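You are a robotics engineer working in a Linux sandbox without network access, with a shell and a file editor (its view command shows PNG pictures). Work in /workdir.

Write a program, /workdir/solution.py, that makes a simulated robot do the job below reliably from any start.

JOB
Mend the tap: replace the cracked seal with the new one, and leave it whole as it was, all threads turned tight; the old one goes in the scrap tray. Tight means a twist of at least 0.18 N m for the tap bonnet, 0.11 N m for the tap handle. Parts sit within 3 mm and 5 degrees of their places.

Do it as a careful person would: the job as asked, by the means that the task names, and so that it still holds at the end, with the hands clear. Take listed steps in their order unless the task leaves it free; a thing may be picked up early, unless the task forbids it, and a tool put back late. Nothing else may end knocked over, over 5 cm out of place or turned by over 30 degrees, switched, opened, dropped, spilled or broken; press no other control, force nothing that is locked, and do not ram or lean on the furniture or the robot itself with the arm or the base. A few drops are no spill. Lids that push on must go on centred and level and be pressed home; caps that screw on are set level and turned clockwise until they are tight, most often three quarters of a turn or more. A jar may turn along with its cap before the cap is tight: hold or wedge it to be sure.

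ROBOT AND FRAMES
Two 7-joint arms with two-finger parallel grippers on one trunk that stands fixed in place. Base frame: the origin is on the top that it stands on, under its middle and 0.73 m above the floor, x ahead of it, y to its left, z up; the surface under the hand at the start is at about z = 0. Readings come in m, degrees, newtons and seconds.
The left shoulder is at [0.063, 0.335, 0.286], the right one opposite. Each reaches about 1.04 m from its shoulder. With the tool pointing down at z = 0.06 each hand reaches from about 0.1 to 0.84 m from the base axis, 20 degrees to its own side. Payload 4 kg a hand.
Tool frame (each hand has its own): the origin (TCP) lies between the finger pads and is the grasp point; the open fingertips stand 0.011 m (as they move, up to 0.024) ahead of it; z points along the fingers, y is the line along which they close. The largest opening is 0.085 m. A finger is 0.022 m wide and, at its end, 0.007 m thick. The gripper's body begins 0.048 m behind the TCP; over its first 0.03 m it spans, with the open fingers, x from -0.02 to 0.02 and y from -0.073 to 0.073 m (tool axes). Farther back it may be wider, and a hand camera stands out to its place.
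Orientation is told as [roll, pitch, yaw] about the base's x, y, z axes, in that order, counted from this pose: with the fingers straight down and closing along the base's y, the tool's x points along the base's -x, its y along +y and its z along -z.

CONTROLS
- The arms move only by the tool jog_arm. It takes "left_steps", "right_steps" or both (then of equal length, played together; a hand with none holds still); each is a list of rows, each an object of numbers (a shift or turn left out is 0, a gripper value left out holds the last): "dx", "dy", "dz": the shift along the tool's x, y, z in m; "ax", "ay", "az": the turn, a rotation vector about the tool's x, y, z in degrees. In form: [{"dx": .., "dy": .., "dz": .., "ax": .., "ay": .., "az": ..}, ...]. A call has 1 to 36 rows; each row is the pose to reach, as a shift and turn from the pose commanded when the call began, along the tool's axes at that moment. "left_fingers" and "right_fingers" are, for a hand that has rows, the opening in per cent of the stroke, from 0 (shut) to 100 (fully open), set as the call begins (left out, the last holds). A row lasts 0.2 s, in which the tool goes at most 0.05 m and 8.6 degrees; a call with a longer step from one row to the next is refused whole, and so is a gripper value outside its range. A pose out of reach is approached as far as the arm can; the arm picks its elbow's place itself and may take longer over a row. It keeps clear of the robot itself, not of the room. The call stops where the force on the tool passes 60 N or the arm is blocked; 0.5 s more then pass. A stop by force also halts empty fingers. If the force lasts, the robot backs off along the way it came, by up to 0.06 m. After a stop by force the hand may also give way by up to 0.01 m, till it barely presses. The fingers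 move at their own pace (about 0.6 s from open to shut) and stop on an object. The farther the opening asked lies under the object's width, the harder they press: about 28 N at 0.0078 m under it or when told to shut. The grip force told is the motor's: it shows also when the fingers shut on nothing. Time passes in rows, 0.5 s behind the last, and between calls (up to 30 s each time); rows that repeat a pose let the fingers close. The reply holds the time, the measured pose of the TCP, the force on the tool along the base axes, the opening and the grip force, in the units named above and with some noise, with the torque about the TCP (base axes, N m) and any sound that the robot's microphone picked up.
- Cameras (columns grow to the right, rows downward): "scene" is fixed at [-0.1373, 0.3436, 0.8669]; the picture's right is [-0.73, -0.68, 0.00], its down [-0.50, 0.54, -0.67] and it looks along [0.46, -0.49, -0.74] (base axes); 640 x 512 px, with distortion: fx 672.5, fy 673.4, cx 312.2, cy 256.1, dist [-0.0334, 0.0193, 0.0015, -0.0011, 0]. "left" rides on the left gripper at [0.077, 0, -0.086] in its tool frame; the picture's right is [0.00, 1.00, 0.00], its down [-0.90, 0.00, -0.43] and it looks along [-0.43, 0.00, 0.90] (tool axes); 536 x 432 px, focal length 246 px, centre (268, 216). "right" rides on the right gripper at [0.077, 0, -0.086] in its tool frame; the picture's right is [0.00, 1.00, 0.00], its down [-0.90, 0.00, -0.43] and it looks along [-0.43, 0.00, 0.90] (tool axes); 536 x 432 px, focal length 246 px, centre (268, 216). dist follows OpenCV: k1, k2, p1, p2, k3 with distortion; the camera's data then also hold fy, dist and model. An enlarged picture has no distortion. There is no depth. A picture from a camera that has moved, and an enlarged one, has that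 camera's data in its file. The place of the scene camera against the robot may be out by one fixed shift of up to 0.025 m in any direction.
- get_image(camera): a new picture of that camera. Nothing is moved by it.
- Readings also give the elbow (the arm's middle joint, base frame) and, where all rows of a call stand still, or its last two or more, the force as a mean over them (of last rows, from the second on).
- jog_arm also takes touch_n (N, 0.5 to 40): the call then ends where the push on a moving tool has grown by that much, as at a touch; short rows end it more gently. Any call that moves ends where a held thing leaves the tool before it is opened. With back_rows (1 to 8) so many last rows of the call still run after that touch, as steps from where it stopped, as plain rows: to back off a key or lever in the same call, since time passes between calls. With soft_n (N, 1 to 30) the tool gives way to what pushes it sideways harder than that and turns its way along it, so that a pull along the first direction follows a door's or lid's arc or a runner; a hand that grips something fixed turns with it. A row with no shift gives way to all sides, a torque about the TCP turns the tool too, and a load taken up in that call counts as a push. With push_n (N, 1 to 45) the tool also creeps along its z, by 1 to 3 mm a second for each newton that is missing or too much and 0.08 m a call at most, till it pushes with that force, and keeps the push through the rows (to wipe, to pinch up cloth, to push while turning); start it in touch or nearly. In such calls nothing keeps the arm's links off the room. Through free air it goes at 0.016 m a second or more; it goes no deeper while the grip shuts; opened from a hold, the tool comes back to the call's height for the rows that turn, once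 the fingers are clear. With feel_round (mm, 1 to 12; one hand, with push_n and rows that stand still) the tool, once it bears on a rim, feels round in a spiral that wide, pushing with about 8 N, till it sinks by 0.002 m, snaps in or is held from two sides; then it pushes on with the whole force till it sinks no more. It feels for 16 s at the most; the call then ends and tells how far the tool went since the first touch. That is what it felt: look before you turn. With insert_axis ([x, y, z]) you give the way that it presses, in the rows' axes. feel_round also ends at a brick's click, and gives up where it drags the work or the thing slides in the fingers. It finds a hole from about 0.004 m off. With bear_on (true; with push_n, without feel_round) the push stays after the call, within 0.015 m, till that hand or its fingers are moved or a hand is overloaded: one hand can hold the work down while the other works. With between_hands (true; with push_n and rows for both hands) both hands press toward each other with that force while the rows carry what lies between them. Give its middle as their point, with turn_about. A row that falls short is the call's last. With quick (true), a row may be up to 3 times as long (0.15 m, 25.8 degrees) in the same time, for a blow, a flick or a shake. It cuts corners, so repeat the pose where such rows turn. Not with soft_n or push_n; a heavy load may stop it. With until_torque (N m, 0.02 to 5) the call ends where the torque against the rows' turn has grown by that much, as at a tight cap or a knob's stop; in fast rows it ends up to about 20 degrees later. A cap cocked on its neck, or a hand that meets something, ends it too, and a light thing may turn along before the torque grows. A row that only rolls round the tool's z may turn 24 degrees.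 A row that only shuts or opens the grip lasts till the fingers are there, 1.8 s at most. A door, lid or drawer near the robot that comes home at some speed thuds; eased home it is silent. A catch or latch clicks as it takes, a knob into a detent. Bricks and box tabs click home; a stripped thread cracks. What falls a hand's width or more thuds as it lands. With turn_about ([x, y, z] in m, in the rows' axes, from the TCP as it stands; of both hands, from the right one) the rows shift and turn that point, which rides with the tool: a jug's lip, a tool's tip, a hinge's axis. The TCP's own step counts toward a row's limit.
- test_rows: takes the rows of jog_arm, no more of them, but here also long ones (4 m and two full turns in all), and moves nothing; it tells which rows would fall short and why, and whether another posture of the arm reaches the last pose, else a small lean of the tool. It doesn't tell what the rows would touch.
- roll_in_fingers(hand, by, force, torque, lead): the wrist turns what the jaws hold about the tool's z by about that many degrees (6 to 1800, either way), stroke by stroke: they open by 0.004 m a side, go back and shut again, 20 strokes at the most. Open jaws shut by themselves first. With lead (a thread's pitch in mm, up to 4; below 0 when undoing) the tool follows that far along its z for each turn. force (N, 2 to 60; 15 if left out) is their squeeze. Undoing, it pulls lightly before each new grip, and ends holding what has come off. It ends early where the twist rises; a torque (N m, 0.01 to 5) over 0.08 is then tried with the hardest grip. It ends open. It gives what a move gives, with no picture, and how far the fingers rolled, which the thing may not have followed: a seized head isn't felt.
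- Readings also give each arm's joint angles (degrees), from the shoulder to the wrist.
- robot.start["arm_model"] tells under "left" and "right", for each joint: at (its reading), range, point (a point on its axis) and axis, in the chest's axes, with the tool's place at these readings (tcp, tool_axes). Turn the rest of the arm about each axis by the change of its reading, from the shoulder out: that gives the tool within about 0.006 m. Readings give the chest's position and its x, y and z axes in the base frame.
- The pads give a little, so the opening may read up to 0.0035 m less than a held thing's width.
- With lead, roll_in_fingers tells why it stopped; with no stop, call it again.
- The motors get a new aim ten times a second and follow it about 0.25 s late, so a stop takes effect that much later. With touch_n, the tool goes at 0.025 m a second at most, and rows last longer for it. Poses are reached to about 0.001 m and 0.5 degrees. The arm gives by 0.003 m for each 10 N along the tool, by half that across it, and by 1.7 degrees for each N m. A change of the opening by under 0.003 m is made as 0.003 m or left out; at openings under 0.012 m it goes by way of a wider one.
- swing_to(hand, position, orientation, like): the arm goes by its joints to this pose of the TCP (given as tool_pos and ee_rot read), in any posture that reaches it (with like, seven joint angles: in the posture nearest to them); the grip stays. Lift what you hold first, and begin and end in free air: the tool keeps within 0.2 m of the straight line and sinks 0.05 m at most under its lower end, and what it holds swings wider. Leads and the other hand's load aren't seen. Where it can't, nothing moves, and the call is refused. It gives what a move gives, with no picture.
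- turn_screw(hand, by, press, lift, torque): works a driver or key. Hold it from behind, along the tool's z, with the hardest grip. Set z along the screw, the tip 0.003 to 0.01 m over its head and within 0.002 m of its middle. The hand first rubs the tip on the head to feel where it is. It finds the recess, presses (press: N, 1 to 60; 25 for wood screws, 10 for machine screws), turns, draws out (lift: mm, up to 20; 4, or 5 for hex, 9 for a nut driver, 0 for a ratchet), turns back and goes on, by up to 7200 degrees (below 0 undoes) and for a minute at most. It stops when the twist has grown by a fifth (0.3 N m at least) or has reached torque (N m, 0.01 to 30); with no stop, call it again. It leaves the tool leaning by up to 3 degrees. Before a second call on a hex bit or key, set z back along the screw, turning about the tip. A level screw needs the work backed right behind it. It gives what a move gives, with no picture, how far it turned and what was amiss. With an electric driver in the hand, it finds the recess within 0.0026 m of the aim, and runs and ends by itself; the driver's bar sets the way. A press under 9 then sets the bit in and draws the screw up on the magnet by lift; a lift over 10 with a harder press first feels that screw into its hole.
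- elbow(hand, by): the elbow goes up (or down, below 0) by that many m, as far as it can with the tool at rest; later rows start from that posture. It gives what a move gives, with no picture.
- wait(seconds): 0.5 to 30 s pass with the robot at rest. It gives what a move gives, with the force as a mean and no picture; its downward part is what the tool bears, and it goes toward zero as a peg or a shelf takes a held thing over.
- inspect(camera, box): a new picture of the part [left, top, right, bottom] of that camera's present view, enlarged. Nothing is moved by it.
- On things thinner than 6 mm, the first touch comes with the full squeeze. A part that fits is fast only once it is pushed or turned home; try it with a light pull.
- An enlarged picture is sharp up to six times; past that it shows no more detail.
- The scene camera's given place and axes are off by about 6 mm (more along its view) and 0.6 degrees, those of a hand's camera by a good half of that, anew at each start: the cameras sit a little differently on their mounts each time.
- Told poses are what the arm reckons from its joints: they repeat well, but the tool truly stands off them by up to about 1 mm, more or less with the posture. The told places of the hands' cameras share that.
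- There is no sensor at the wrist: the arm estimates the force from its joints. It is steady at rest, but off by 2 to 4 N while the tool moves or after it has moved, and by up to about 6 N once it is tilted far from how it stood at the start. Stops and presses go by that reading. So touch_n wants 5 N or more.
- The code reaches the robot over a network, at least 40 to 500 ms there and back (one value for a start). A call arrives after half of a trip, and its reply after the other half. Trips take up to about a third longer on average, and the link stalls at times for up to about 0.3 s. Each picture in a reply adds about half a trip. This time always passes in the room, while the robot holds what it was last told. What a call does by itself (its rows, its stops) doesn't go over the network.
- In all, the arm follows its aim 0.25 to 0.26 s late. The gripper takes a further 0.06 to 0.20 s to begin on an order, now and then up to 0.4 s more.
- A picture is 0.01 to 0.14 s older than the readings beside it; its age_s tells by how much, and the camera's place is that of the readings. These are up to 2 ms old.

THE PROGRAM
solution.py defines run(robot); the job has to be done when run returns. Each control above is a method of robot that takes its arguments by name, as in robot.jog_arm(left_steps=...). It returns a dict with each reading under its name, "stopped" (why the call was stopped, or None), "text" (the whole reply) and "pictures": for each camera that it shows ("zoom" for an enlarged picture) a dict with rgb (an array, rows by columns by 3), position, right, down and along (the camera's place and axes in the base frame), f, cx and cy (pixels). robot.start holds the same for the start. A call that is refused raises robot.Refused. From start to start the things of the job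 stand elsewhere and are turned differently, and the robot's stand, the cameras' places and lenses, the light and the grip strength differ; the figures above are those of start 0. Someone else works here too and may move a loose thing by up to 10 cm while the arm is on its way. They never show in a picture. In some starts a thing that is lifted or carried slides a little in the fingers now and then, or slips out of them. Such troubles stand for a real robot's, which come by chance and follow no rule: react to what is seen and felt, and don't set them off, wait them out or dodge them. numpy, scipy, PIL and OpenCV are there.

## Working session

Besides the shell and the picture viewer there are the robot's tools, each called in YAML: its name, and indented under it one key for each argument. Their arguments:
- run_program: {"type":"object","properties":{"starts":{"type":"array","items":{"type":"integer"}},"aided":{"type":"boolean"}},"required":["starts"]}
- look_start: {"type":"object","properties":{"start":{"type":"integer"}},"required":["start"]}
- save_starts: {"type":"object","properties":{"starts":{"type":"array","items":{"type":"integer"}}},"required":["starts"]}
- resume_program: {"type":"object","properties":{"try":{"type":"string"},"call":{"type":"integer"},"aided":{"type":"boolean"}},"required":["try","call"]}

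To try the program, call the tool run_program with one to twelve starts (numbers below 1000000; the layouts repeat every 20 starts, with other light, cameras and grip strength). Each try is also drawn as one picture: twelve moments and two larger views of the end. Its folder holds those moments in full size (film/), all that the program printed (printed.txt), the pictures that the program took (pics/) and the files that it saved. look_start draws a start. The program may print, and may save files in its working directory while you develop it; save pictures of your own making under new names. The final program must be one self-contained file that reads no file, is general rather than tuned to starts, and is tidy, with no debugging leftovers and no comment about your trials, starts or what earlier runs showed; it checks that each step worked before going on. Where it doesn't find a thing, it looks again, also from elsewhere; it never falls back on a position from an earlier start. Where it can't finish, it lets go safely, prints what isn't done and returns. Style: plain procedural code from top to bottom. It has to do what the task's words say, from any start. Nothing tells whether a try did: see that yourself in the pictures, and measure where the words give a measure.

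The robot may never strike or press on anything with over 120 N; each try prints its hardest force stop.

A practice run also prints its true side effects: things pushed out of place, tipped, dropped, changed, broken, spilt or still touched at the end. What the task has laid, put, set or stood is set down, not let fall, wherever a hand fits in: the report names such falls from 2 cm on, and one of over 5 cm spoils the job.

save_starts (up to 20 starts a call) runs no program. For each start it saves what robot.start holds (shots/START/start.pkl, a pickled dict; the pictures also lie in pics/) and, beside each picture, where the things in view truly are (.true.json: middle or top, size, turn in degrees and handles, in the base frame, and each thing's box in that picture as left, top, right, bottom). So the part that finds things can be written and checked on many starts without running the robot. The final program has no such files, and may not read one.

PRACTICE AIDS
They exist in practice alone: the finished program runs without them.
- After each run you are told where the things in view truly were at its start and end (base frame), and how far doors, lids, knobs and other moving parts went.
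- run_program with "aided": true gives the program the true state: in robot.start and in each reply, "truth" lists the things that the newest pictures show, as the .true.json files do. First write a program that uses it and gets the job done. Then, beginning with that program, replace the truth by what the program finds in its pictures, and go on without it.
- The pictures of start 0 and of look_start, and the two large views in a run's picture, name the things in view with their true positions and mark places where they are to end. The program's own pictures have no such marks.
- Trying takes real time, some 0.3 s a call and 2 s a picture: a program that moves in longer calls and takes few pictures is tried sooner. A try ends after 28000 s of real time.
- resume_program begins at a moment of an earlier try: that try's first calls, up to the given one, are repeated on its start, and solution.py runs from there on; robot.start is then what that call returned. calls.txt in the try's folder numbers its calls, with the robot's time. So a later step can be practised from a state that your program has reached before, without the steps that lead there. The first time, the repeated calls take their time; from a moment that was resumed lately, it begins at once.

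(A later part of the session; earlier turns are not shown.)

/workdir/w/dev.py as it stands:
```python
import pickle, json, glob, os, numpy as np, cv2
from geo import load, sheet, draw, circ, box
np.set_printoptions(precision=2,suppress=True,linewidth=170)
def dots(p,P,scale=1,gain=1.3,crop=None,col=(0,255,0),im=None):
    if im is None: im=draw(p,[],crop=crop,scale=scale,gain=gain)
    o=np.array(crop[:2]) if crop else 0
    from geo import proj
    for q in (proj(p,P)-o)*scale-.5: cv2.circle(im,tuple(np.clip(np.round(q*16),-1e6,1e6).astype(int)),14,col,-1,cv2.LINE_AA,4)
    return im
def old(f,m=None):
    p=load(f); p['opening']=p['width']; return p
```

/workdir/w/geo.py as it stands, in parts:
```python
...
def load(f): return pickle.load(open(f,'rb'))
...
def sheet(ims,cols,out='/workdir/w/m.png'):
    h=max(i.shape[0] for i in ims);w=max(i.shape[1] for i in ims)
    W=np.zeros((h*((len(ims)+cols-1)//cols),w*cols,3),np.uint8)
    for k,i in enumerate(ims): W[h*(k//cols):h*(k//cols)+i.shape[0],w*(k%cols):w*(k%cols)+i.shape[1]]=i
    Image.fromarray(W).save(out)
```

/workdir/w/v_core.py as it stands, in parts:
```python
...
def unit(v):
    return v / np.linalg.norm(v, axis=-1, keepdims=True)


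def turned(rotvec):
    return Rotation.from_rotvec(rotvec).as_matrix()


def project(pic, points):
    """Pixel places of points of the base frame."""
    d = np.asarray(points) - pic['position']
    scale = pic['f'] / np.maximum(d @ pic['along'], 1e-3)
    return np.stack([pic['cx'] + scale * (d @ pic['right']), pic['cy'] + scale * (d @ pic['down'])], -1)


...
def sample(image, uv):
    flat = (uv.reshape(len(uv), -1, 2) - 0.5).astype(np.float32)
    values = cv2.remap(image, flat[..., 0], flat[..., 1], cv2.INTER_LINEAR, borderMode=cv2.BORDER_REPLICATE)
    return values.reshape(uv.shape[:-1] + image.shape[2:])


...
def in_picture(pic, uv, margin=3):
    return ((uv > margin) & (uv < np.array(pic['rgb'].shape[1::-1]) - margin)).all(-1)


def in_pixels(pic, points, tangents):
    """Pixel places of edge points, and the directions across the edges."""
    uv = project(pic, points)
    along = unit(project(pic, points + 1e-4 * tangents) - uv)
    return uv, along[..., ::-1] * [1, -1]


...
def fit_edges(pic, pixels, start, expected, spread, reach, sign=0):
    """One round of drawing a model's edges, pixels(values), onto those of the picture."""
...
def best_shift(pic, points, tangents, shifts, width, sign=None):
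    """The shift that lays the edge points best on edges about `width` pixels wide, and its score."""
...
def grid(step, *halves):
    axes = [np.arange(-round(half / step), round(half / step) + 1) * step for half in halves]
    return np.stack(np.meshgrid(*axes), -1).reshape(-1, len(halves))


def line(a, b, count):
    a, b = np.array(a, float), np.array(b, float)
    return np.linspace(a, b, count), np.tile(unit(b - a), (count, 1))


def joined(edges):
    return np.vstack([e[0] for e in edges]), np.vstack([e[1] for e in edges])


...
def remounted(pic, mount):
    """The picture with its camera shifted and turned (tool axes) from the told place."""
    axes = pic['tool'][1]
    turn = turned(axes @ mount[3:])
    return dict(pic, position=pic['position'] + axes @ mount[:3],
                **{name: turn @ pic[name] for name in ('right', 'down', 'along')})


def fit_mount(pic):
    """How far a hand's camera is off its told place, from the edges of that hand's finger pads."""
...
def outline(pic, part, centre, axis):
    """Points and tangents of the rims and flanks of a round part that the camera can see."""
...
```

View /workdir/w/m.png

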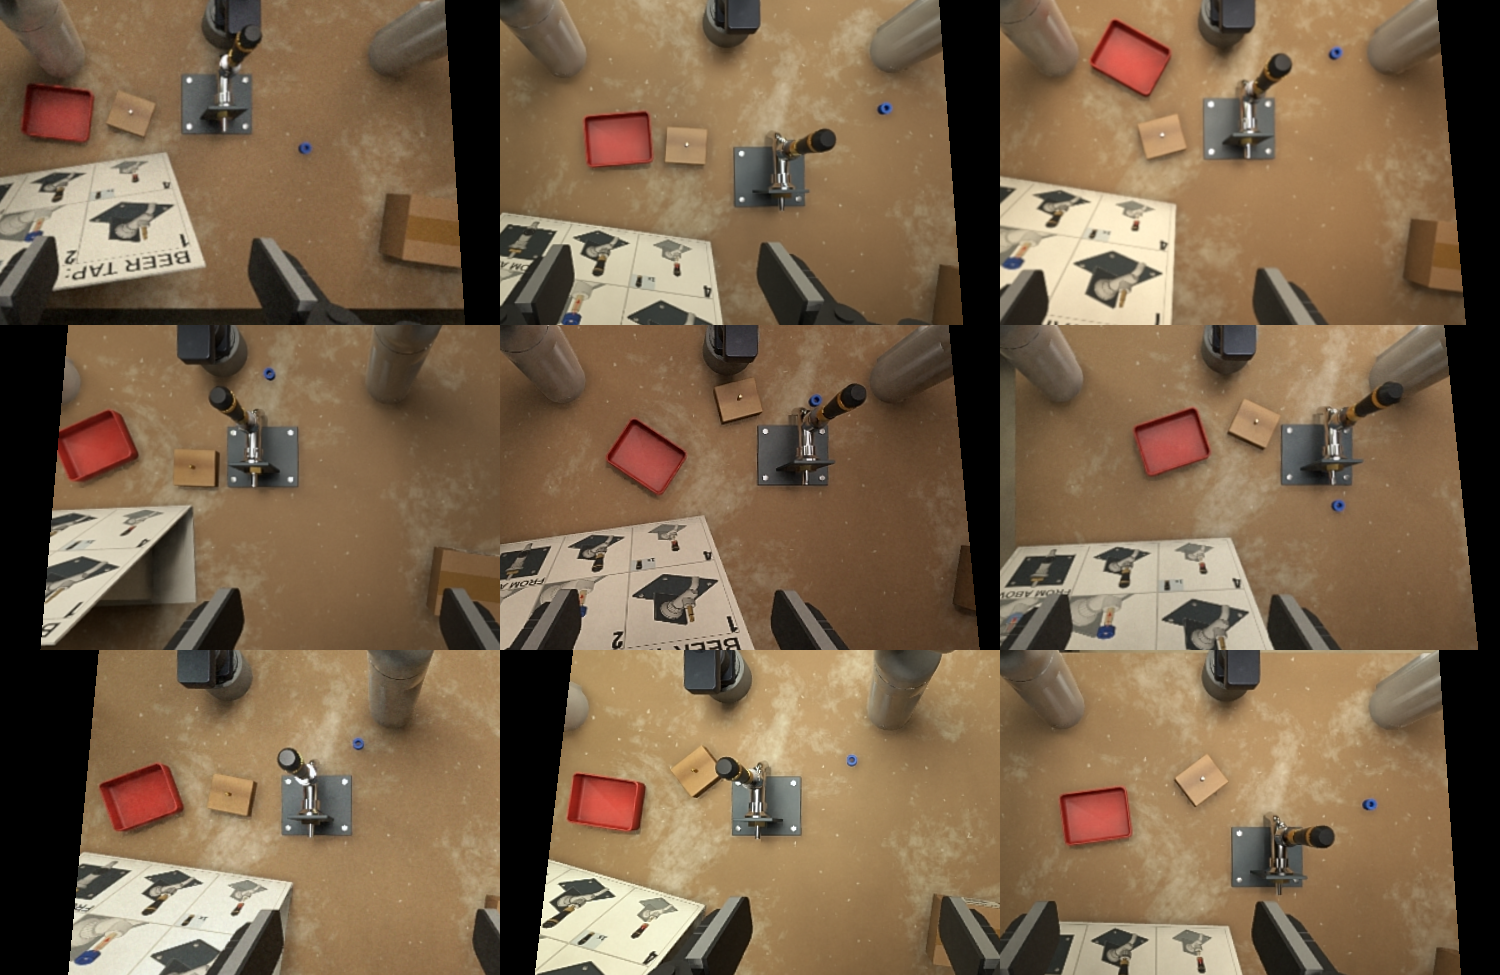

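```bash
cd /workdir/w; cat > v_plan.py <<'EOF'
# ---------------------------------------------------------------- the table seen from above

def plan_view(pic, z=0.0):
    """The picture laid onto the table's cells, as log colours against the table's own, and the cells seen."""
    points = CELLS + z * UP
    uv = project(pic, points)
    ray = unit(points - pic['position']) @ pic['tool'][1]
    beside_gap = abs(ray[..., 1]) > pic['opening'] / 0.3 - 0.03
    behind_hand = (ray[..., 0] < -0.53 * ray[..., 2]) & beside_gap | (ray[..., 0] < -1.4 * ray[..., 2])
    seen = in_picture(pic, uv) & ~behind_hand
    colour = np.log(sample(cv2.GaussianBlur(pic['rgb'].astype(np.float32), (0, 0), 0.7), uv) + 12)
    return colour - np.median(colour[seen & WORK_AREA], axis=0), seen


def blobs(mask, least_area):
    """Masks of the connected patches of at least that area, the largest first."""
    count, labels, stats, _ = cv2.connectedComponentsWithStats(mask.astype(np.uint8))
    areas = stats[:, cv2.CC_STAT_AREA] * CELL ** 2
    return [labels == k for k in np.argsort(-areas) if k > 0 and areas[k] >= least_area]


def disc(radius):
    size = 2 * int(round(radius / CELL)) + 1
    return cv2.getStructuringElement(cv2.MORPH_ELLIPSE, (size, size))


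def grown(mask, radius):
    return cv2.dilate(mask.astype(np.uint8), disc(radius)) > 0


def shrunk(mask, radius):
    return cv2.erode(mask.astype(np.uint8), disc(radius)) > 0


def hull(mask):
    filled = np.zeros(mask.shape, np.uint8)
    return cv2.fillConvexPoly(filled, cv2.convexHull(cv2.findNonZero(mask.astype(np.uint8))), 1) > 0


def box_cells(place, x0, x1, half_y):
    """The cells under a box, given in the axes of a place (x, y, heading)."""
    local = (CELLS - [place[0], place[1], 0]) @ turned(place[2] * UP)
    return (local[..., 0] > x0) & (local[..., 0] < x1) & (abs(local[..., 1]) < half_y)


def leaflet_cells(pic):
    colour, seen = plan_view(pic)
    pale = seen & (colour[..., 2] - colour[..., 0] > 0.3) & (colour[..., 1] > 0.3) & (CELLS[..., 0] > 0.15)
    pale = shrunk(grown(grown(shrunk(pale, 0.004), 0.004), 0.006), 0.006)
    found = [b for b in blobs(pale, 0.01) if np.median(colour[b][:, 2] - colour[b][:, 0]) > 0.4]
    return hull(found[0]) if found else np.zeros(seen.shape, bool)


def spot_tray(pic):
    """Place (x, y, heading) of the red tray, or None."""
    colour, seen = plan_view(pic, 0.025)
    for blob in blobs(seen & WORK_AREA & (colour[..., 0] - colour[..., 1] > 0.3), 0.004):
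        (x, y), sides, angle = cv2.minAreaRect(CELLS[blob][:, :2].astype(np.float32))
        if abs(max(sides) - 0.132) < 0.016 and abs(min(sides) - 0.102) < 0.016:
            return np.array([x, y, np.radians(angle if sides[0] > sides[1] else angle + 90)])
    return None


def spot_blue(pic, printed):
    """Middle of the bluest seal-sized patch that is no print on the leaflet, or None."""
    colour, seen = plan_view(pic, 0.008)
    blue = colour[..., 2] - colour[..., 0]
    found = [b for b in blobs(seen & WORK_AREA & ~printed & (blue > 1.35), 6e-5) if b.sum() * CELL ** 2 < 9e-4]
    return CELLS[max(found, key=lambda b: blue[b].max())].mean(0) + 0.0055 * UP if found else None


def plate_edges(place):
    """The top edges of the tap's base plate; the place is that of the tap's upright axis."""
    front, back, side, z = -0.0206, 0.1002, 0.0701, 0.0047
    edges = [line((front, -0.025, z), (front, -0.065, z), 8), line((front, 0.065, z), (front, 0.025, z), 8),
             line((-0.015, -side, z), (0.095, -side, z), 18), line((0.095, side, z), (-0.015, side, z), 18),
             line((back, -0.066, z), (back, -0.048, z), 5), line((back, 0.048, z), (back, 0.066, z), 5)]
    (points, tangents), turn = joined(edges), turned(place[2] * UP)
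    return points @ turn.T + [place[0], place[1], 0], tangents @ turn.T


def fit_plate(pic, place, reaches):
    match = 0.0
    for reach in reaches:
        place, match = fit_edges(pic, lambda p: in_pixels(pic, *plate_edges(p)), place, place,
                                 np.array([0.01, 0.01, 0.1]), reach)
    return place, match


def spot_tap(pic, printed):
    """Place (x, y, heading) of the tap, from its grey plate and the handle over it, or None."""
    colour, seen = plan_view(pic, 0.005)
    grey = seen & WORK_AREA & ~printed & ~ROBOT_CELLS & (colour[..., 2] - colour[..., 0] > 0.55)
    share = cv2.filter2D(grey.astype(np.float32), -1, disc(0.06) / disc(0.06).sum())
    if share.max() < 0.4:
        return None
    middle = CELLS[share > 0.9 * share.max()].mean(0)
    trials = []
    for heading in np.radians(np.arange(-180, 180, 5)):
        place = np.r_[middle[:2] - 0.04 * np.array([np.cos(heading), np.sin(heading)]), heading]
        shift, score = best_shift(pic, *plate_edges(place), grid(0.003, 0.03, 0.03, 0), 1.5)
        place[:2] += shift[:2]
        handle = outline(pic, HANDLE, np.r_[place[:2], HANDLE['seat']], UP)
        trials.append((score + best_shift(pic, *handle, grid(0.002, 0.004, 0.004, 0), 1.5)[1], place))
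    place, match = fit_plate(pic, max(trials, key=lambda t: t[0])[1], (3, 2))
    return place if match > 0.55 else None


def clutter_cells(pic):
    """Cells that show something other than bare table, and the cells seen."""
    colour, seen = plan_view(pic)
    smooth = cv2.medianBlur(colour, 5)
    odd = (smooth[..., 2] - smooth[..., 0] > 0.55) | (abs(smooth[..., 0] - smooth[..., 1]) > 0.3) | (smooth[..., 0] < -0.55)
    slope = np.hypot(*np.gradient(smooth[..., 0] + 0.5 * (smooth[..., 0] - smooth[..., 2])))
    return (odd | (slope > 0.045)) & shrunk(seen, 0.006), shrunk(seen, 0.006)
EOF
cat > v_head.py <<'EOF'
import cv2
import numpy as np
from scipy.optimize import least_squares
from scipy.spatial.transform import Rotation

UP = np.array([0.0, 0.0, 1.0])
CELL = 0.002
CELLS = np.stack(np.meshgrid(np.arange(-0.12, 0.66, CELL), np.arange(-0.56, 0.6, CELL), 0.0, indexing='ij'), -1)[:, :, 0]
WORK_AREA = (CELLS[..., 0] > -0.06) & (CELLS[..., 0] < 0.56) & (abs(CELLS[..., 1] - 0.02) < 0.48)
ROBOT_CELLS = (CELLS[..., 0] < 0.07) & (abs(CELLS[..., 1]) < 0.05) | (np.hypot(CELLS[..., 0] - 0.062, abs(CELLS[..., 1]) - 0.333) < 0.05)
PAD_EDGES = [((8, 0.2, 21.45), (-8, 0.2, 21.45), 12, -1), ((-11.2, 0.2, 19), (-11.2, 0.2, -12), 20, -1),
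             ((10.9, 5.5, 17.75), (10.9, 2.5, 17.75), 6, -1), ((10.9, 6.8, -12), (10.9, 6.8, 10), 10, 1),
             ((10.9, 1.7, 17), (10.9, 1.7, -12), 12, 1), ((10.9, 3, -16.2), (10.9, 6.5, -16.2), 8, 1),
             ((-11.2, 0.8, -16.1), (-11.2, 3, -16.1), 5, -1)]
HANDLE = dict(name='handle', seat=0.1535, profile=[(12, 0), (12, 17), (11.2, 18), (15.5, 59), (15.5, 72), (10, 79)], bore=0,
              rims=[(12, 0), (12, 17), (15.7, 59), (15.8, 66), (15.5, 72), (10, 79)],
              flanks=[((12, 1), (12, 16), 5), ((11.4, 20), (15.3, 57), 14)])
BONNET = dict(name='bonnet', profile=[(17.3, 0), (17.3, 19), (16.5, 22), (15.7, 23)], bore=5.4,
              rims=[(17.3, 0), (17.2, 19), (15.7, 23), (5.5, 23)], flanks=[((17.3, 1), (17.3, 18), 6)])
SEAL = dict(name='seal', profile=[(10.5, 0), (10.5, 10.2), (9.7, 11)], bore=5.2,
            rims=[(10.5, 0.5), (10.5, 10.2), (6.3, 11), (5.2, 1)], flanks=[((10.5, 1), (10.5, 9), 4)])
EOF
cat > t7.py <<'EOF'
for f in ('v_head','v_core','v_plan'): exec(open(f+'.py').read())
from dev import *; import time
ims=[]; G,H,X=pickle.load(open('cal2.pkl','rb'))
for i in range(20):
  t=json.load(open(f'../data/s{i}/things.json')); cl=[]; lf=[]
  for h in ('left','right'):
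    t0=time.time(); m,mm=fit_mount(old(f'../data/s{i}/fingers_{h}.pkl')); t1=time.time()
    p=remounted(old(f'../data/s{i}/survey_{h}.pkl'),m); L=leaflet_cells(p)
    tr,b,tp=spot_tray(p),spot_blue(p,L),spot_tap(p,L)
    e=lambda v,k: '  None   ' if v is None else str(np.round((v[:2]-t[k]['centre'][:2])*1000,0))
    print(i,h[0],'cal %.2f'%mm,(m-X[i,:6])*1000 if h=='right' else '','tray',e(tr,'scrap tray'),'seal',e(b,'new seal'),'tap',e(tp,'tap bonnet'),None if tp is None else round(np.degrees(tp[2]),1),'%.1f %.1f'%(t1-t0,time.time()-t1))
    cl.append(clutter_cells(p)); lf.append(L)
  im=sample(p['rgb'],project(p,CELLS)).copy(); (a,sa),(b,sb)=cl
  im[(a|b)]=(0,120,0); im[(a|~sa)&(b|~sb)&(sa|sb)]=(0,255,0); im[~sa&~sb]//=3
  for L,c in zip(lf,((255,0,0),(0,0,255))): im[L&~shrunk(L,.004)]=c
  ims.append(cv2.resize(im,None,fx=.68,fy=.68,interpolation=cv2.INTER_AREA))
sheet(ims,4)
EOF
python3 t7.py
```

```text
0 l cal 0.89  tray [3. 9.] seal   None    tap [2. 2.] -0.1 0.6 0.5
0 r cal 0.93 [ 0.27 -0.18  0.26 -1.07 -3.89 -1.05] tray [3. 1.] seal   None    tap   None    None 0.6 0.1
1 l cal 0.86  tray [0. 9.] seal   None    tap [-1.  2.] 0.2 0.5 0.4
1 r cal 0.97 [ 0.08  0.13  0.13  0.63 -1.48  0.84] tray [2. 0.] seal [1. 4.] tap [-3. -4.] 4.3 0.5 0.4
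2 l cal 0.65  tray   None    seal   None    tap [ 3. -1.] -0.2 0.5 0.5
2 r cal 0.99 [ 0.14 -0.02  0.13 -0.2  -1.92 -0.08] tray [1. 2.] seal   None    tap   None    None 0.5 0.1
3 l cal 0.88  tray   None    seal   None    tap [ 1. -0.] 0.1 0.6 0.4
3 r cal 0.97 [ 0.08 -0.09  0.08 -0.34 -1.17 -0.75] tray [0. 1.] seal [ 2. -0.] tap [ 0. -1.] 0.3 0.4 0.4
4 l cal 0.84  tray [1. 8.] seal   None    tap [-0.  1.] -0.1 0.4 0.4
4 r cal 0.98 [-0.13  0.05 -0.15  0.18  1.39  0.38] tray [0. 0.] seal [-5.  5.] tap   None    None 0.4 0.1
5 l cal 0.92  tray [3. 7.] seal   None    tap   None    None 0.4 0.1
5 r cal 0.98 [ 0.23  0.15  0.18  1.05 -2.96  0.68] tray [ 2. -1.] seal [1. 4.] tap   None    None 0.4 0.1
6 l cal 0.85  tray [ 1. 13.] seal   None    tap   None    None 0.4 0.1
6 r cal 0.96 [ 0.19 -0.06  0.17 -0.2  -2.59 -0.57] tray [2. 2.] seal [1. 1.] tap   None    None 0.6 0.1
7 l cal 0.82  tray [0. 4.] seal   None    tap   None    None 0.5 0.1
7 r cal 0.95 [ 0.13 -0.14  0.13 -0.72 -1.86 -0.79] tray [2. 0.] seal   None    tap   None    None 0.4 0.1
8 l cal 0.79  tray [4. 8.] seal   None    tap   None    None 0.4 0.1
8 r cal 0.97 [-0.06 -0.05  0.09  0.04 -0.06 -0.55] tray [3. 1.] seal [-3.  4.] tap   None    None 0.5 0.1
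9 l cal 0.89  tray [8. 5.] seal   None    tap   None    None 0.6 0.1
9 r cal 0.99 [ 0.11  0.23  0.12  1.27 -1.69  1.17] tray [ 2. -0.] seal   None    tap   None    None 0.4 0.1
10 l cal 0.92  tray [ 2. 11.] seal   None    tap [1. 3.] -0.2 0.4 0.5
10 r cal 0.96 [-0.03  0.01  0.01 -0.21 -0.17  0.37] tray [ 2. -0.] seal [ 0. -2.] tap   None    None 0.5 0.2
11 l cal 0.86  tray [2. 9.] seal   None    tap [0. 2.] -0.3 0.5 0.5
11 r cal 0.97 [ 0.07  0.12  0.01  0.26 -0.84  1.17] tray [1. 0.] seal [ 0. -2.] tap   None    None 0.6 0.1
12 l cal 0.85  tray [3. 6.] seal   None    tap [ 1. -0.] 0.1 0.6 0.5
12 r cal 0.95 [-0.11  0.11 -0.02  0.89  0.98  0.28] tray [ 1. -1.] seal [-4.  3.] tap   None    None 0.5 0.1
13 l cal 0.93  tray [2. 7.] seal   None    tap [1. 1.] -0.0 0.7 0.5
13 r cal 0.99 [ 0.13  0.23  0.11  2.32 -1.63  0.26] tray [ 1. -2.] seal [-2.  2.] tap   None    None 0.6 0.1
14 l cal 0.86  tray [-1.  5.] seal   None    tap   None    None 0.5 0.1
14 r cal 0.96 [-0.22  0.05 -0.13  0.31  2.35  0.28] tray [ 0. -0.] seal [-0.  2.] tap   None    None 0.4 0.1
15 l cal 0.91  tray [3. 5.] seal   None    tap [3. 0.] -0.4 0.4 0.4
15 r cal 0.99 [ 0.17  0.05  0.14  0.25 -2.17  0.27] tray [ 1. -1.] seal   None    tap   None    None 0.4 0.1
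16 l cal 0.81  tray [ 4. 12.] seal   None    tap   None    None 0.4 0.1
16 r cal 0.97 [ 0.15 -0.06  0.14 -0.34 -2.17 -0.45] tray [2. 0.] seal [ 1. -0.] tap   None    None 0.4 0.1
17 l cal 0.88  tray [1. 7.] seal   None    tap   None    None 0.4 0.1
17 r cal 0.95 [ 0.19 -0.    0.25 -0.11 -2.79  0.05] tray [ 3. -0.] seal [ 1. -0.] tap [ 2. -1.] 0.3 0.4 0.4
18 l cal 0.94  tray [1. 5.] seal   None    tap [1. 0.] -0.2 0.4 0.4
18 r cal 0.96 [-0.19  0.   -0.08 -0.26  1.61  0.23] tray [-1.  1.] seal [-0.  4.] tap   None    None 0.5 0.1
19 l cal 0.87  tray [2. 8.] seal   None    tap   None    None 0.6 0.1
19 r cal 0.97 [-0.25  0.13 -0.18 -0.07  2.55  1.46] tray [0. 1.] seal [-2.  4.] tap   None    None 0.5 0.1
```

View /workdir/w/m.png

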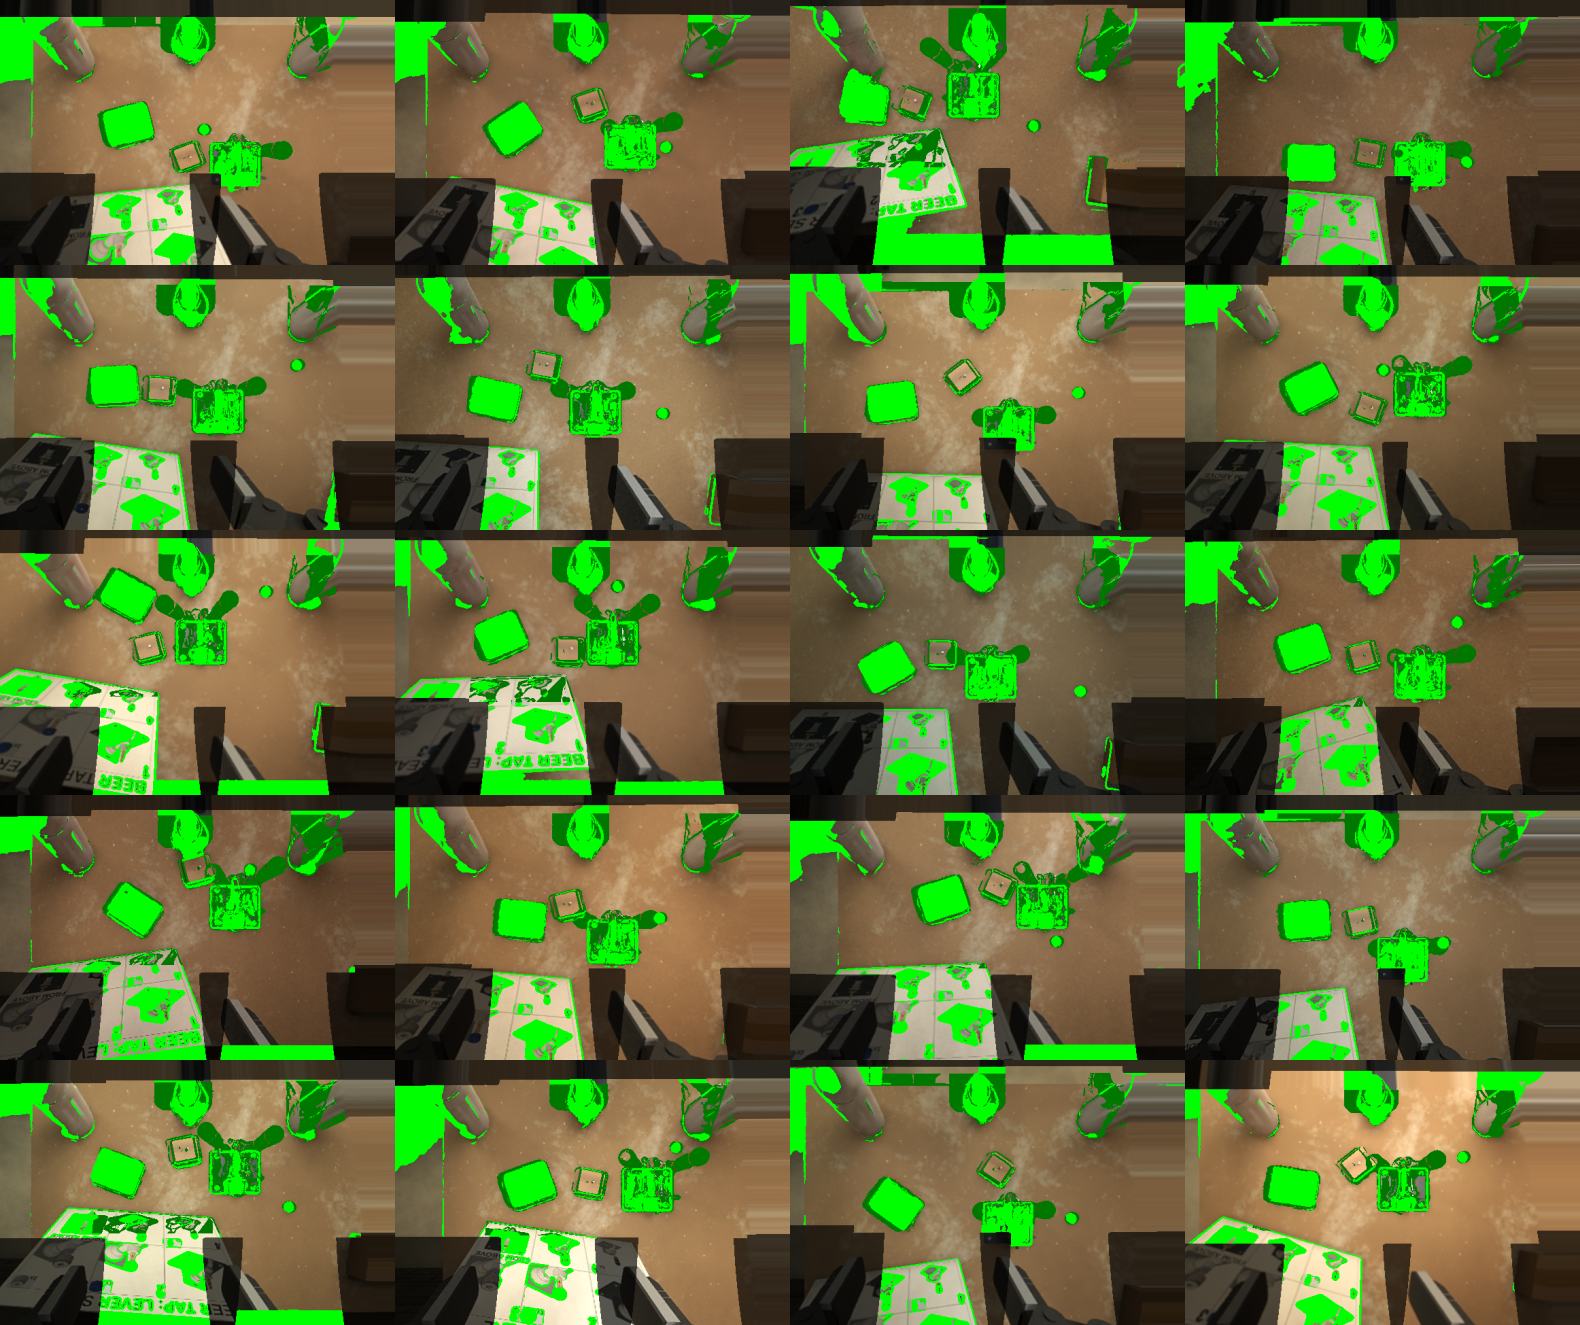

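```bash
cd /workdir/w; cat > t8.py <<'EOF'
for f in ('v_head','v_core','v_plan'): exec(open(f+'.py').read())
from dev import *
D={}
for i in range(20):
  t=json.load(open(f'../data/s{i}/things.json'))
  for h in ('left','right'):
    p=old(f'../data/s{i}/survey_{h}.pkl'); c,s=plan_view(p,.006); F=np.stack([c[...,2]-c[...,0],c[...,0]-c[...,1],c[...,0],c[...,1],c[...,2]-c[...,1]],-1)
    near=lambda k,r: np.hypot(*(CELLS[...,:2]-t[k]['centre'][:2]).transpose(2,0,1))<r
    T=t['tap bonnet']['centre']; pl=box_cells([T[0],T[1],0],0.01,.06,.06)&~box_cells([T[0],T[1],0],0,.07,.03)&s&((CELLS[...,1]-T[1])*(1 if h=='left' else -1)>0)
    m=near('new seal',.016)&s
    if m.any(): D.setdefault('seal',[]).append(F[m][np.argsort(-F[m][:,0])[10]])
    if pl.any(): D.setdefault('plate',[]).append(np.median(F[pl],0))
    D.setdefault('tray',[]).append(np.median(F[near('scrap tray',.03)],0)); D.setdefault('rest',[]).append(np.median(F[near('handle rest',.03)],0))
    m=near('leaflet',.07)
    if h=='right': D.setdefault('leaf',[]).append(F[m][np.argsort(-F[m][:,3])[300]])
    m=box_cells([T[0],T[1],0],-.02,.1,.2)&~box_cells([T[0],T[1],0],-.05,.12,.1)&(CELLS[...,1]>T[1])&s&~near('new seal',.03)
    if h=='left' and m.any(): D.setdefault('tab99',[]).append(np.percentile(F[m],99,axis=0))
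    uv=project(p,CELLS); D.setdefault('rgb',[]).append(np.median(sample(p['rgb'],uv)[s&WORK_AREA],0))
for k,v in D.items(): print(k,np.percentile(v,[0,10,50,90,100],axis=0).T.round(2).tolist())
EOF
python3 t8.py
```

```text
seal [[0.98, 1.07, 1.23, 1.6, 1.69], [-0.75, -0.69, -0.47, -0.35, -0.31], [-1.55, -1.36, -0.71, -0.52, -0.42], [-0.96, -0.68, -0.3, -0.11, -0.06], [0.62, 0.72, 0.77, 0.91, 0.99]]
plate [[0.51, 0.53, 0.56, 0.59, 0.6], [-0.28, -0.27, -0.26, -0.25, -0.23], [-0.51, -0.46, -0.38, -0.28, -0.24], [-0.25, -0.19, -0.12, -0.03, -0.01], [0.26, 0.28, 0.3, 0.31, 0.33]]
tray [[-0.63, -0.59, -0.42, -0.27, -0.21], [0.41, 0.47, 0.58, 0.71, 0.75], [0.1, 0.18, 0.25, 0.3, 0.32], [-0.61, -0.52, -0.37, -0.2, -0.09], [0.11, 0.13, 0.17, 0.2, 0.21]]
rest [[-0.18, -0.16, -0.01, 0.06, 0.07], [-0.03, -0.02, 0.0, 0.04, 0.06], [0.04, 0.09, 0.16, 0.23, 0.28], [-0.03, 0.05, 0.16, 0.24, 0.3], [-0.12, -0.12, -0.01, 0.04, 0.05]]
tab99 [[0.08, 0.09, 0.1, 0.11, 0.11], [-0.01, 0.0, 0.01, 0.02, 0.02], [0.02, 0.04, 0.11, 0.17, 0.18], [0.06, 0.08, 0.15, 0.22, 0.23], [0.03, 0.04, 0.05, 0.06, 0.07]]
rgb [[112.0, 117.8, 142.5, 163.5, 200.0], [85.0, 90.9, 109.5, 129.3, 172.0], [59.0, 62.8, 76.0, 88.3, 128.0]]
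leaf [[0.3, 0.32, 0.35, 0.38, 0.42], [-0.22, -0.19, -0.17, -0.16, -0.15], [0.18, 0.28, 0.35, 0.46, 0.52], [0.32, 0.45, 0.52, 0.65, 0.7], [0.14, 0.15, 0.18, 0.2, 0.2]]
```

```bash
cd /workdir/w; python3 - <<'EOF'
s=open('v_plan.py').read()
s=s.replace("(ray[..., 0] < -0.53 * ray[..., 2])","(ray[..., 0] < -0.57 * ray[..., 2])")
a=s.index('def leaflet_cells'); b=s.index('def spot_tray')
s=s[:a]+'''def leaflet_cells(pic):
    colour, seen = plan_view(pic)
    pale = seen & (colour[..., 2] - colour[..., 0] > 0.2) & (colour[..., 1] > 0.2) & (CELLS[..., 0] > 0.15)
    found = blobs(grown(shrunk(pale, 0.004), 0.012), 0.012)
    return hull(found[0]) if found else np.zeros(seen.shape, bool)


'''+s[b:]
s=s.replace("""    blue = colour[..., 2] - colour[..., 0]
    found = [b for b in blobs(seen & WORK_AREA & ~printed & (blue > 1.35), 6e-5)""","""    blue = colour[..., 2] - colour[..., 1]
    found = [b for b in blobs(seen & WORK_AREA & ~printed & ~ROBOT_CELLS & (blue > 0.48), 6e-5)""")
s=s.replace("(colour[..., 2] - colour[..., 0] > 0.55)\n    share","(colour[..., 2] - colour[..., 0] > 0.38)\n    share")
s=s.replace("(smooth[..., 2] - smooth[..., 0] > 0.55) | (abs(smooth[..., 0] - smooth[..., 1]) > 0.3)","(smooth[..., 2] - smooth[..., 0] > 0.24) | (abs(smooth[..., 0] - smooth[..., 1]) > 0.2)")
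open('v_plan.py','w').write(s)
s=open('t7.py').read()
s=s.replace("print(i,h[0],'cal %.2f'%mm,(m-X[i,:6])*1000 if h=='right' else '',","print(i,h[0],").replace(",'%.1f %.1f'%(t1-t0,time.time()-t1))",",end=' | ' if h=='left' else '\\n')")
open('t7.py','w').write(s)
EOF
python3 t7.py
```

```text
0 l tray [3. 9.] seal [2. 2.] tap [2. 2.] -0.1 | 0 r tray [3. 1.] seal [2. 2.] tap [ 2. -0.] 0.5
1 l tray [0. 9.] seal [-1.  1.] tap [-1.  2.] 0.2 | 1 r tray [2. 0.] seal [1. 0.] tap [ 1. -2.] 0.3
2 l tray   None    seal [ 1. -1.] tap [ 4. -2.] -0.8 | 2 r tray [1. 2.] seal [0. 1.] tap [1. 1.] 0.0
3 l tray [-1.  6.] seal [ 1. -0.] tap [ 1. -0.] 0.0 | 3 r tray [0. 1.] seal [ 0. -0.] tap [ 0. -1.] 0.3
4 l tray [1. 8.] seal [-1.  0.] tap [-0.  1.] -0.1 | 4 r tray [0. 0.] seal [-4.  2.] tap [-2.  0.] 0.3
5 l tray [3. 7.] seal [ 2. -0.] tap [ 2. -0.] -0.5 | 5 r tray [ 2. -1.] seal [ 1. -1.] tap [ 1. -3.] 0.5
6 l tray [ 1. 13.] seal [-1.  3.] tap [0. 4.] -0.0 | 6 r tray [2. 2.] seal [0. 1.] tap [ 1. -1.] 0.4
7 l tray [0. 4.] seal [-1. -2.] tap [-1. -2.] -0.0 | 7 r tray [2. 0.] seal [1. 0.] tap [ 1. -1.] 0.1
8 l tray [4. 8.] seal [-1.  0.] tap [-0.  2.] -0.1 | 8 r tray [3. 1.] seal [-1.  0.] tap [ 1. -0.] -0.3
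9 l tray [8. 5.] seal [ 3. -3.] tap [ 4. -1.] 0.1 | 9 r tray [ 2. -0.] seal [-1. -1.] tap [-2. -1.] 2.9
10 l tray [ 2. 11.] seal [0. 2.] tap [1. 3.] -0.1 | 10 r tray [ 2. -0.] seal [ 1. -0.] tap [ 1. -2.] 0.0
11 l tray [2. 9.] seal [0. 0.] tap [0. 2.] -0.3 | 11 r tray [1. 0.] seal [-1. -1.] tap [-0. -2.] 0.5
12 l tray [3. 6.] seal [0. 1.] tap [ 1. -0.] 0.1 | 12 r tray [ 1. -1.] seal [-2.  0.] tap [-0. -0.] -0.5
13 l tray [2. 7.] seal [ 0. -1.] tap [1. 1.] -0.0 | 13 r tray [ 1. -2.] seal [-1. -1.] tap [-0. -3.] 0.4
14 l tray [-1.  5.] seal [-2. -0.] tap [-1. -1.] -0.1 | 14 r tray [ 0. -0.] seal [-1.  1.] tap [-1. -0.] -0.2
15 l tray [3. 5.] seal [ 2. -1.] tap [3. 0.] -0.5 | 15 r tray [ 1. -1.] seal [-2.  4.] tap [ 1. -2.] -0.0
16 l tray [ 4. 11.] seal [-0.  1.] tap [-4.  3.] -4.0 | 16 r tray [2. 0.] seal [0. 0.] tap [ 1. -1.] 0.0
17 l tray [1. 7.] seal [-0.  0.] tap [1. 0.] 0.1 | 17 r tray [ 3. -0.] seal [ 2. -0.] tap [ 2. -1.] 0.1
18 l tray [1. 5.] seal [2. 0.] tap [1. 0.] -0.2 | 18 r tray [-1.  1.] seal [-1.  1.] tap [-1. -1.] 0.0
19 l tray [2. 8.] seal [-0.  1.] tap [-0.  1.] -0.3 | 19 r tray [0. 1.] seal [-2.  2.] tap [-2. -0.] 0.2
```

View /workdir/w/m.png

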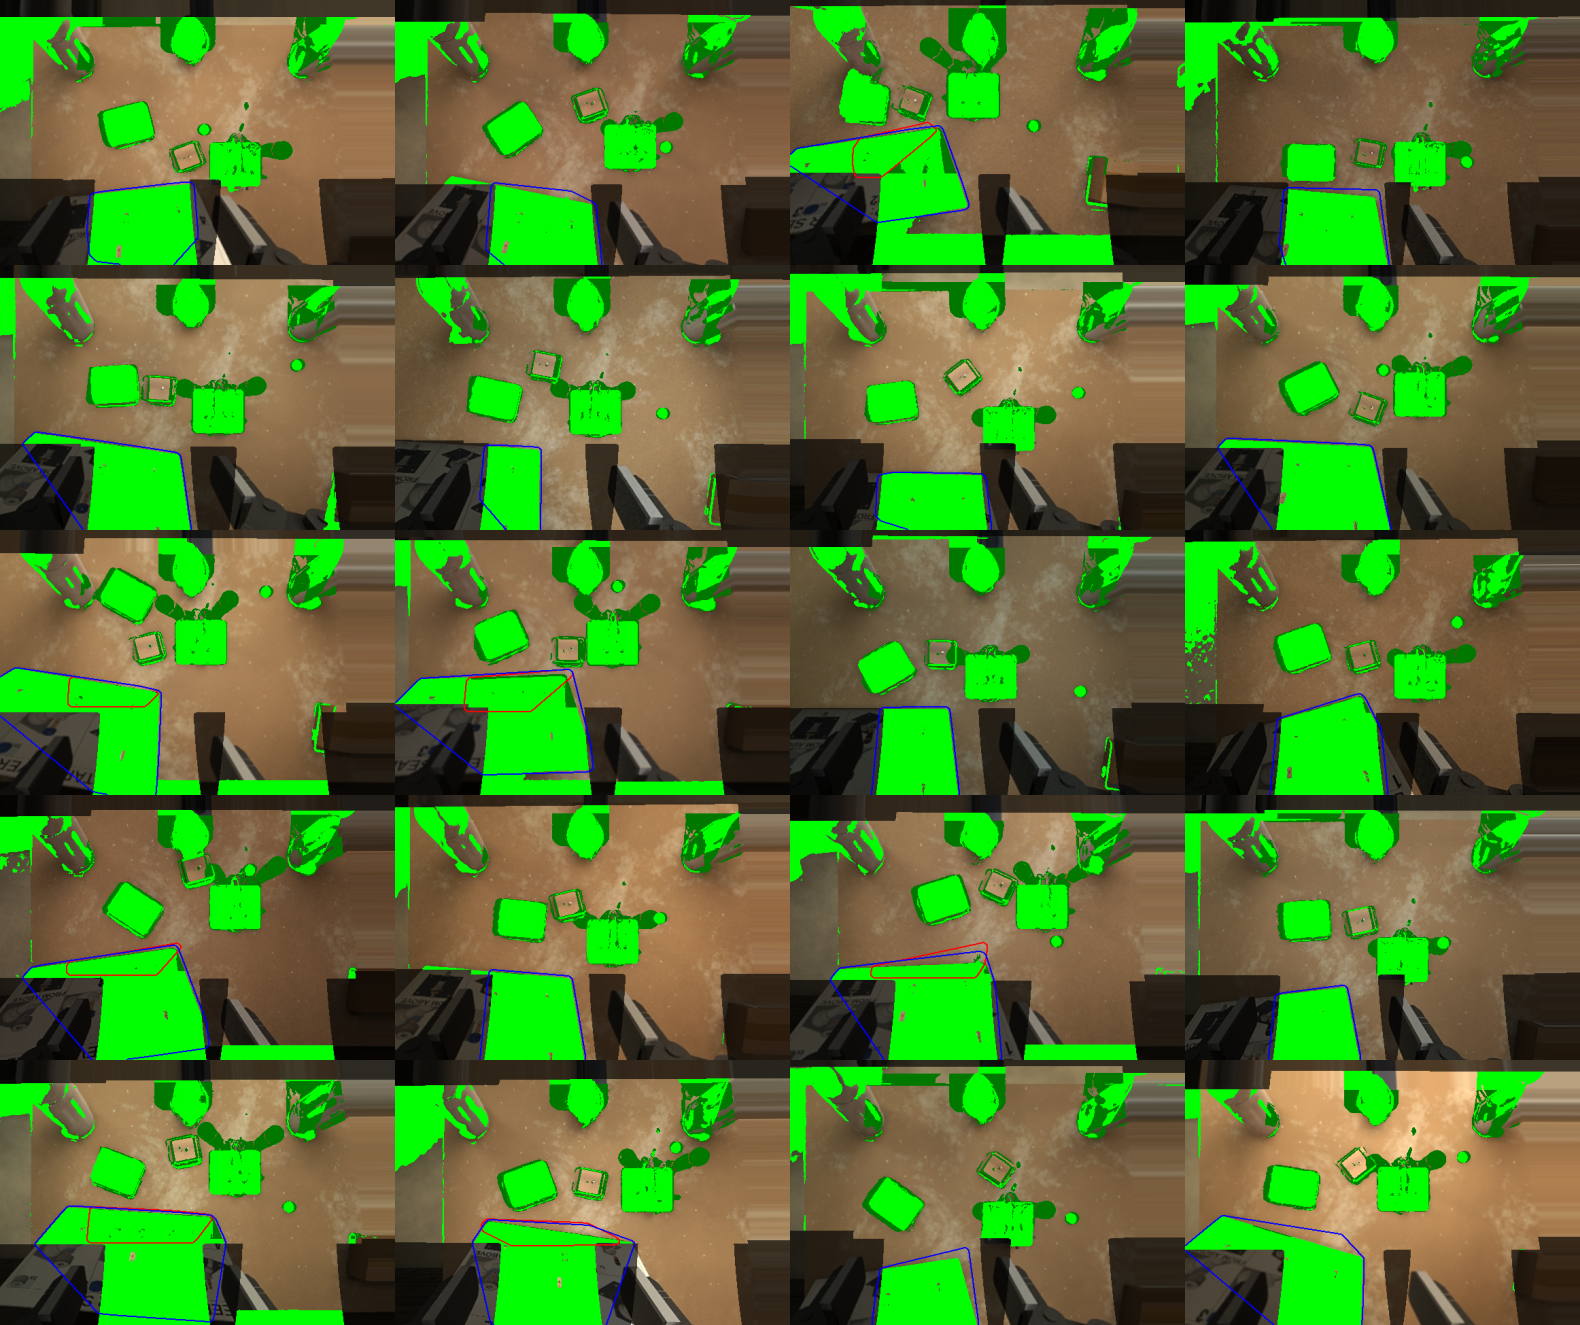

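```bash
cd /workdir; cat runs/012_start0/printed.txt | cut -c1-330 | head -60; cat data/s2/reach.txt | cut -c1-260; head -30 runs/012_start0/calls.txt | cut -c1-200
```

```text
grip t 385.2 [0.337, -0.0105, 0.0845] [0.2, 0.2, -0.3] F [-3.1, 0.1, -0.4] Tz -0.11 w 0.0305 26.6 |  
   TRUE tap handle [0.318, 0.13, 0.18] -81.0 0 [0.14, 0.219]
insert t 395.3 [0.3211, 0.1301, 0.1855] [0.1, 0.3, 180.0] F [-1.0, 0.1, 0.4] Tz -0.07 w 0.0305 26.1 | stopped in row 9 (left hand): the force on the tool changed by as much 
   TRUE tap handle [0.32, 0.13, 0.161] -81.0 0 [0.122, 0.201]
turn0 t 398.3 [0.3196, 0.1292, 0.1851] [-0.2, -0.2, -0.1] F [-2.7, -0.9, -0.4] Tz -0.25 w 0.0305 26.2 |  
   TRUE tap handle [0.32, 0.13, 0.16] 99.0 0 [0.121, 0.2]
turn4 t 433.2 [0.3207, 0.1291, 0.1828] [-0.2, -0.2, -0.3] F [1.0, -1.2, -0.2] Tz -0.06 w 0.0305 27.3 |  
   TRUE tap handle [0.32, 0.13, 0.158] 98.0 0 [0.118, 0.197]
turn8 t 467.8 [0.3206, 0.129, 0.1807] [-0.3, -0.3, -0.2] F [-0.3, -1.2, -1.4] Tz -0.24 w 0.0305 27.1 |  
   TRUE tap handle [0.32, 0.13, 0.155] 98.0 0 [0.116, 0.195]
turn12 t 499.6 [0.3208, 0.1299, 0.1784] [0.1, -0.3, 176.0] F [-0.2, -0.1, -1.4] Tz -0.17 w 0.0305 27.7 | stopped in row 2 (left hand): the torque grew by the amount asked; the 
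   TRUE tap handle [0.32, 0.13, 0.154] -74.0 0 [0.114, 0.193]
wait t 501.3 [0.3208, 0.1299, 0.1784] [0.1, -0.2, 176.0] F [0.5, -0.5, -1.5] Tz -0.14 w 0.0305 28.0 |  
open t 502.2 [0.3207, 0.1299, 0.1784] [0.1, -0.3, 176.0] F [-1.4, 0.4, -0.1] Tz 0.12 w 0.0465 0.0 |  
   TRUE tap handle [0.32, 0.13, 0.154] -74.0 0 [0.114, 0.193]
grip t 506.3 [0.3204, 0.1301, 0.179] [-0.3, -0.1, 90.0] F [1.3, 1.2, -1.4] Tz -0.24 w 0.0305 28.1 |  
wait t 507.9 [0.3204, 0.1301, 0.179] [-0.3, -0.1, 90.0] F [1.3, 1.2, -1.4] Tz -0.25 w 0.0305 27.9 |  
nudge t 508.6 [0.3204, 0.1301, 0.179] [-0.4, 0.0, 89.4] F [2.0, 0.6, -1.0] Tz 0.08 w 0.0305 28.2 |  
nudge t 509.4 [0.3204, 0.1301, 0.179] [-0.4, -0.1, 87.8] F [1.6, -0.7, 0.2] Tz 0.09 w 0.0305 27.9 |  
nudge t 510.2 [0.3204, 0.1301, 0.179] [-0.4, -0.1, 86.1] F [2.2, 0.2, 0.0] Tz -0.04 w 0.0305 27.5 |  
nudge t 510.9 [0.3204, 0.1301, 0.179] [-0.4, -0.1, 84.5] F [3.0, 0.3, -0.3] Tz -0.07 w 0.0305 28.1 |  
nudge t 511.7 [0.3205, 0.1301, 0.179] [-0.4, -0.1, 83.0] F [2.1, -0.8, -0.8] Tz 0.09 w 0.0305 27.8 |  
nudge t 512.5 [0.3205, 0.1301, 0.179] [-0.4, -0.1, 81.9] F [2.5, -0.3, 0.1] Tz 0.05 w 0.0305 27.8 |  
   TRUE tap handle [0.32, 0.13, 0.154] -82.0 0 [0.114, 0.193]
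more t 514.1 [0.3209, 0.1304, 0.1789] [-0.3, -0.2, 62.5] F [2.1, -0.1, -1.0] Tz 0.5 w 0.03 28.0 |  
   TRUE tap handle [0.32, 0.13, 0.154] -82.0 0 [0.114, 0.193]
more t 515.8 [0.3202, 0.1291, 0.1791] [-0.3, -0.4, 42.4] F [0.9, -0.7, -1.6] Tz 0.47 w 0.03 27.8 |  
   TRUE tap handle [0.32, 0.13, 0.154] -82.0 0 [0.114, 0.193]
45 every row is in reach
0 every row is in reach
-45 every row is in reach
-90 every row is in reach
-135 every row is in reach
-179 every row is in reach
1 1.8 s jog_arm
2 3.5 s jog_arm
3 4.7 s jog_arm
4 5.9 s jog_arm
5 7.0 s jog_arm
6 8.2 s jog_arm
7 9.4 s jog_arm
8 10.5 s jog_arm
9 11.7 s jog_arm
10 12.9 s jog_arm
11 14.0 s jog_arm
12 15.2 s jog_arm
13 16.4 s jog_arm
14 17.5 s jog_arm
15 17.6 s test_rows
16 17.7 s test_rows
17 18.6 s jog_arm
18 19.4 s jog_arm
19 20.2 s jog_arm
20 20.9 s jog_arm
21 21.9 s jog_arm
22 24.8 s jog_arm
23 25.8 s jog_arm
24 28.6 s jog_arm
25 29.8 s jog_arm
26 32.8 s jog_arm
27 33.7 s jog_arm
28 36.6 s jog_arm
29 37.5 s jog_arm
30 40.4 s jog_arm
```

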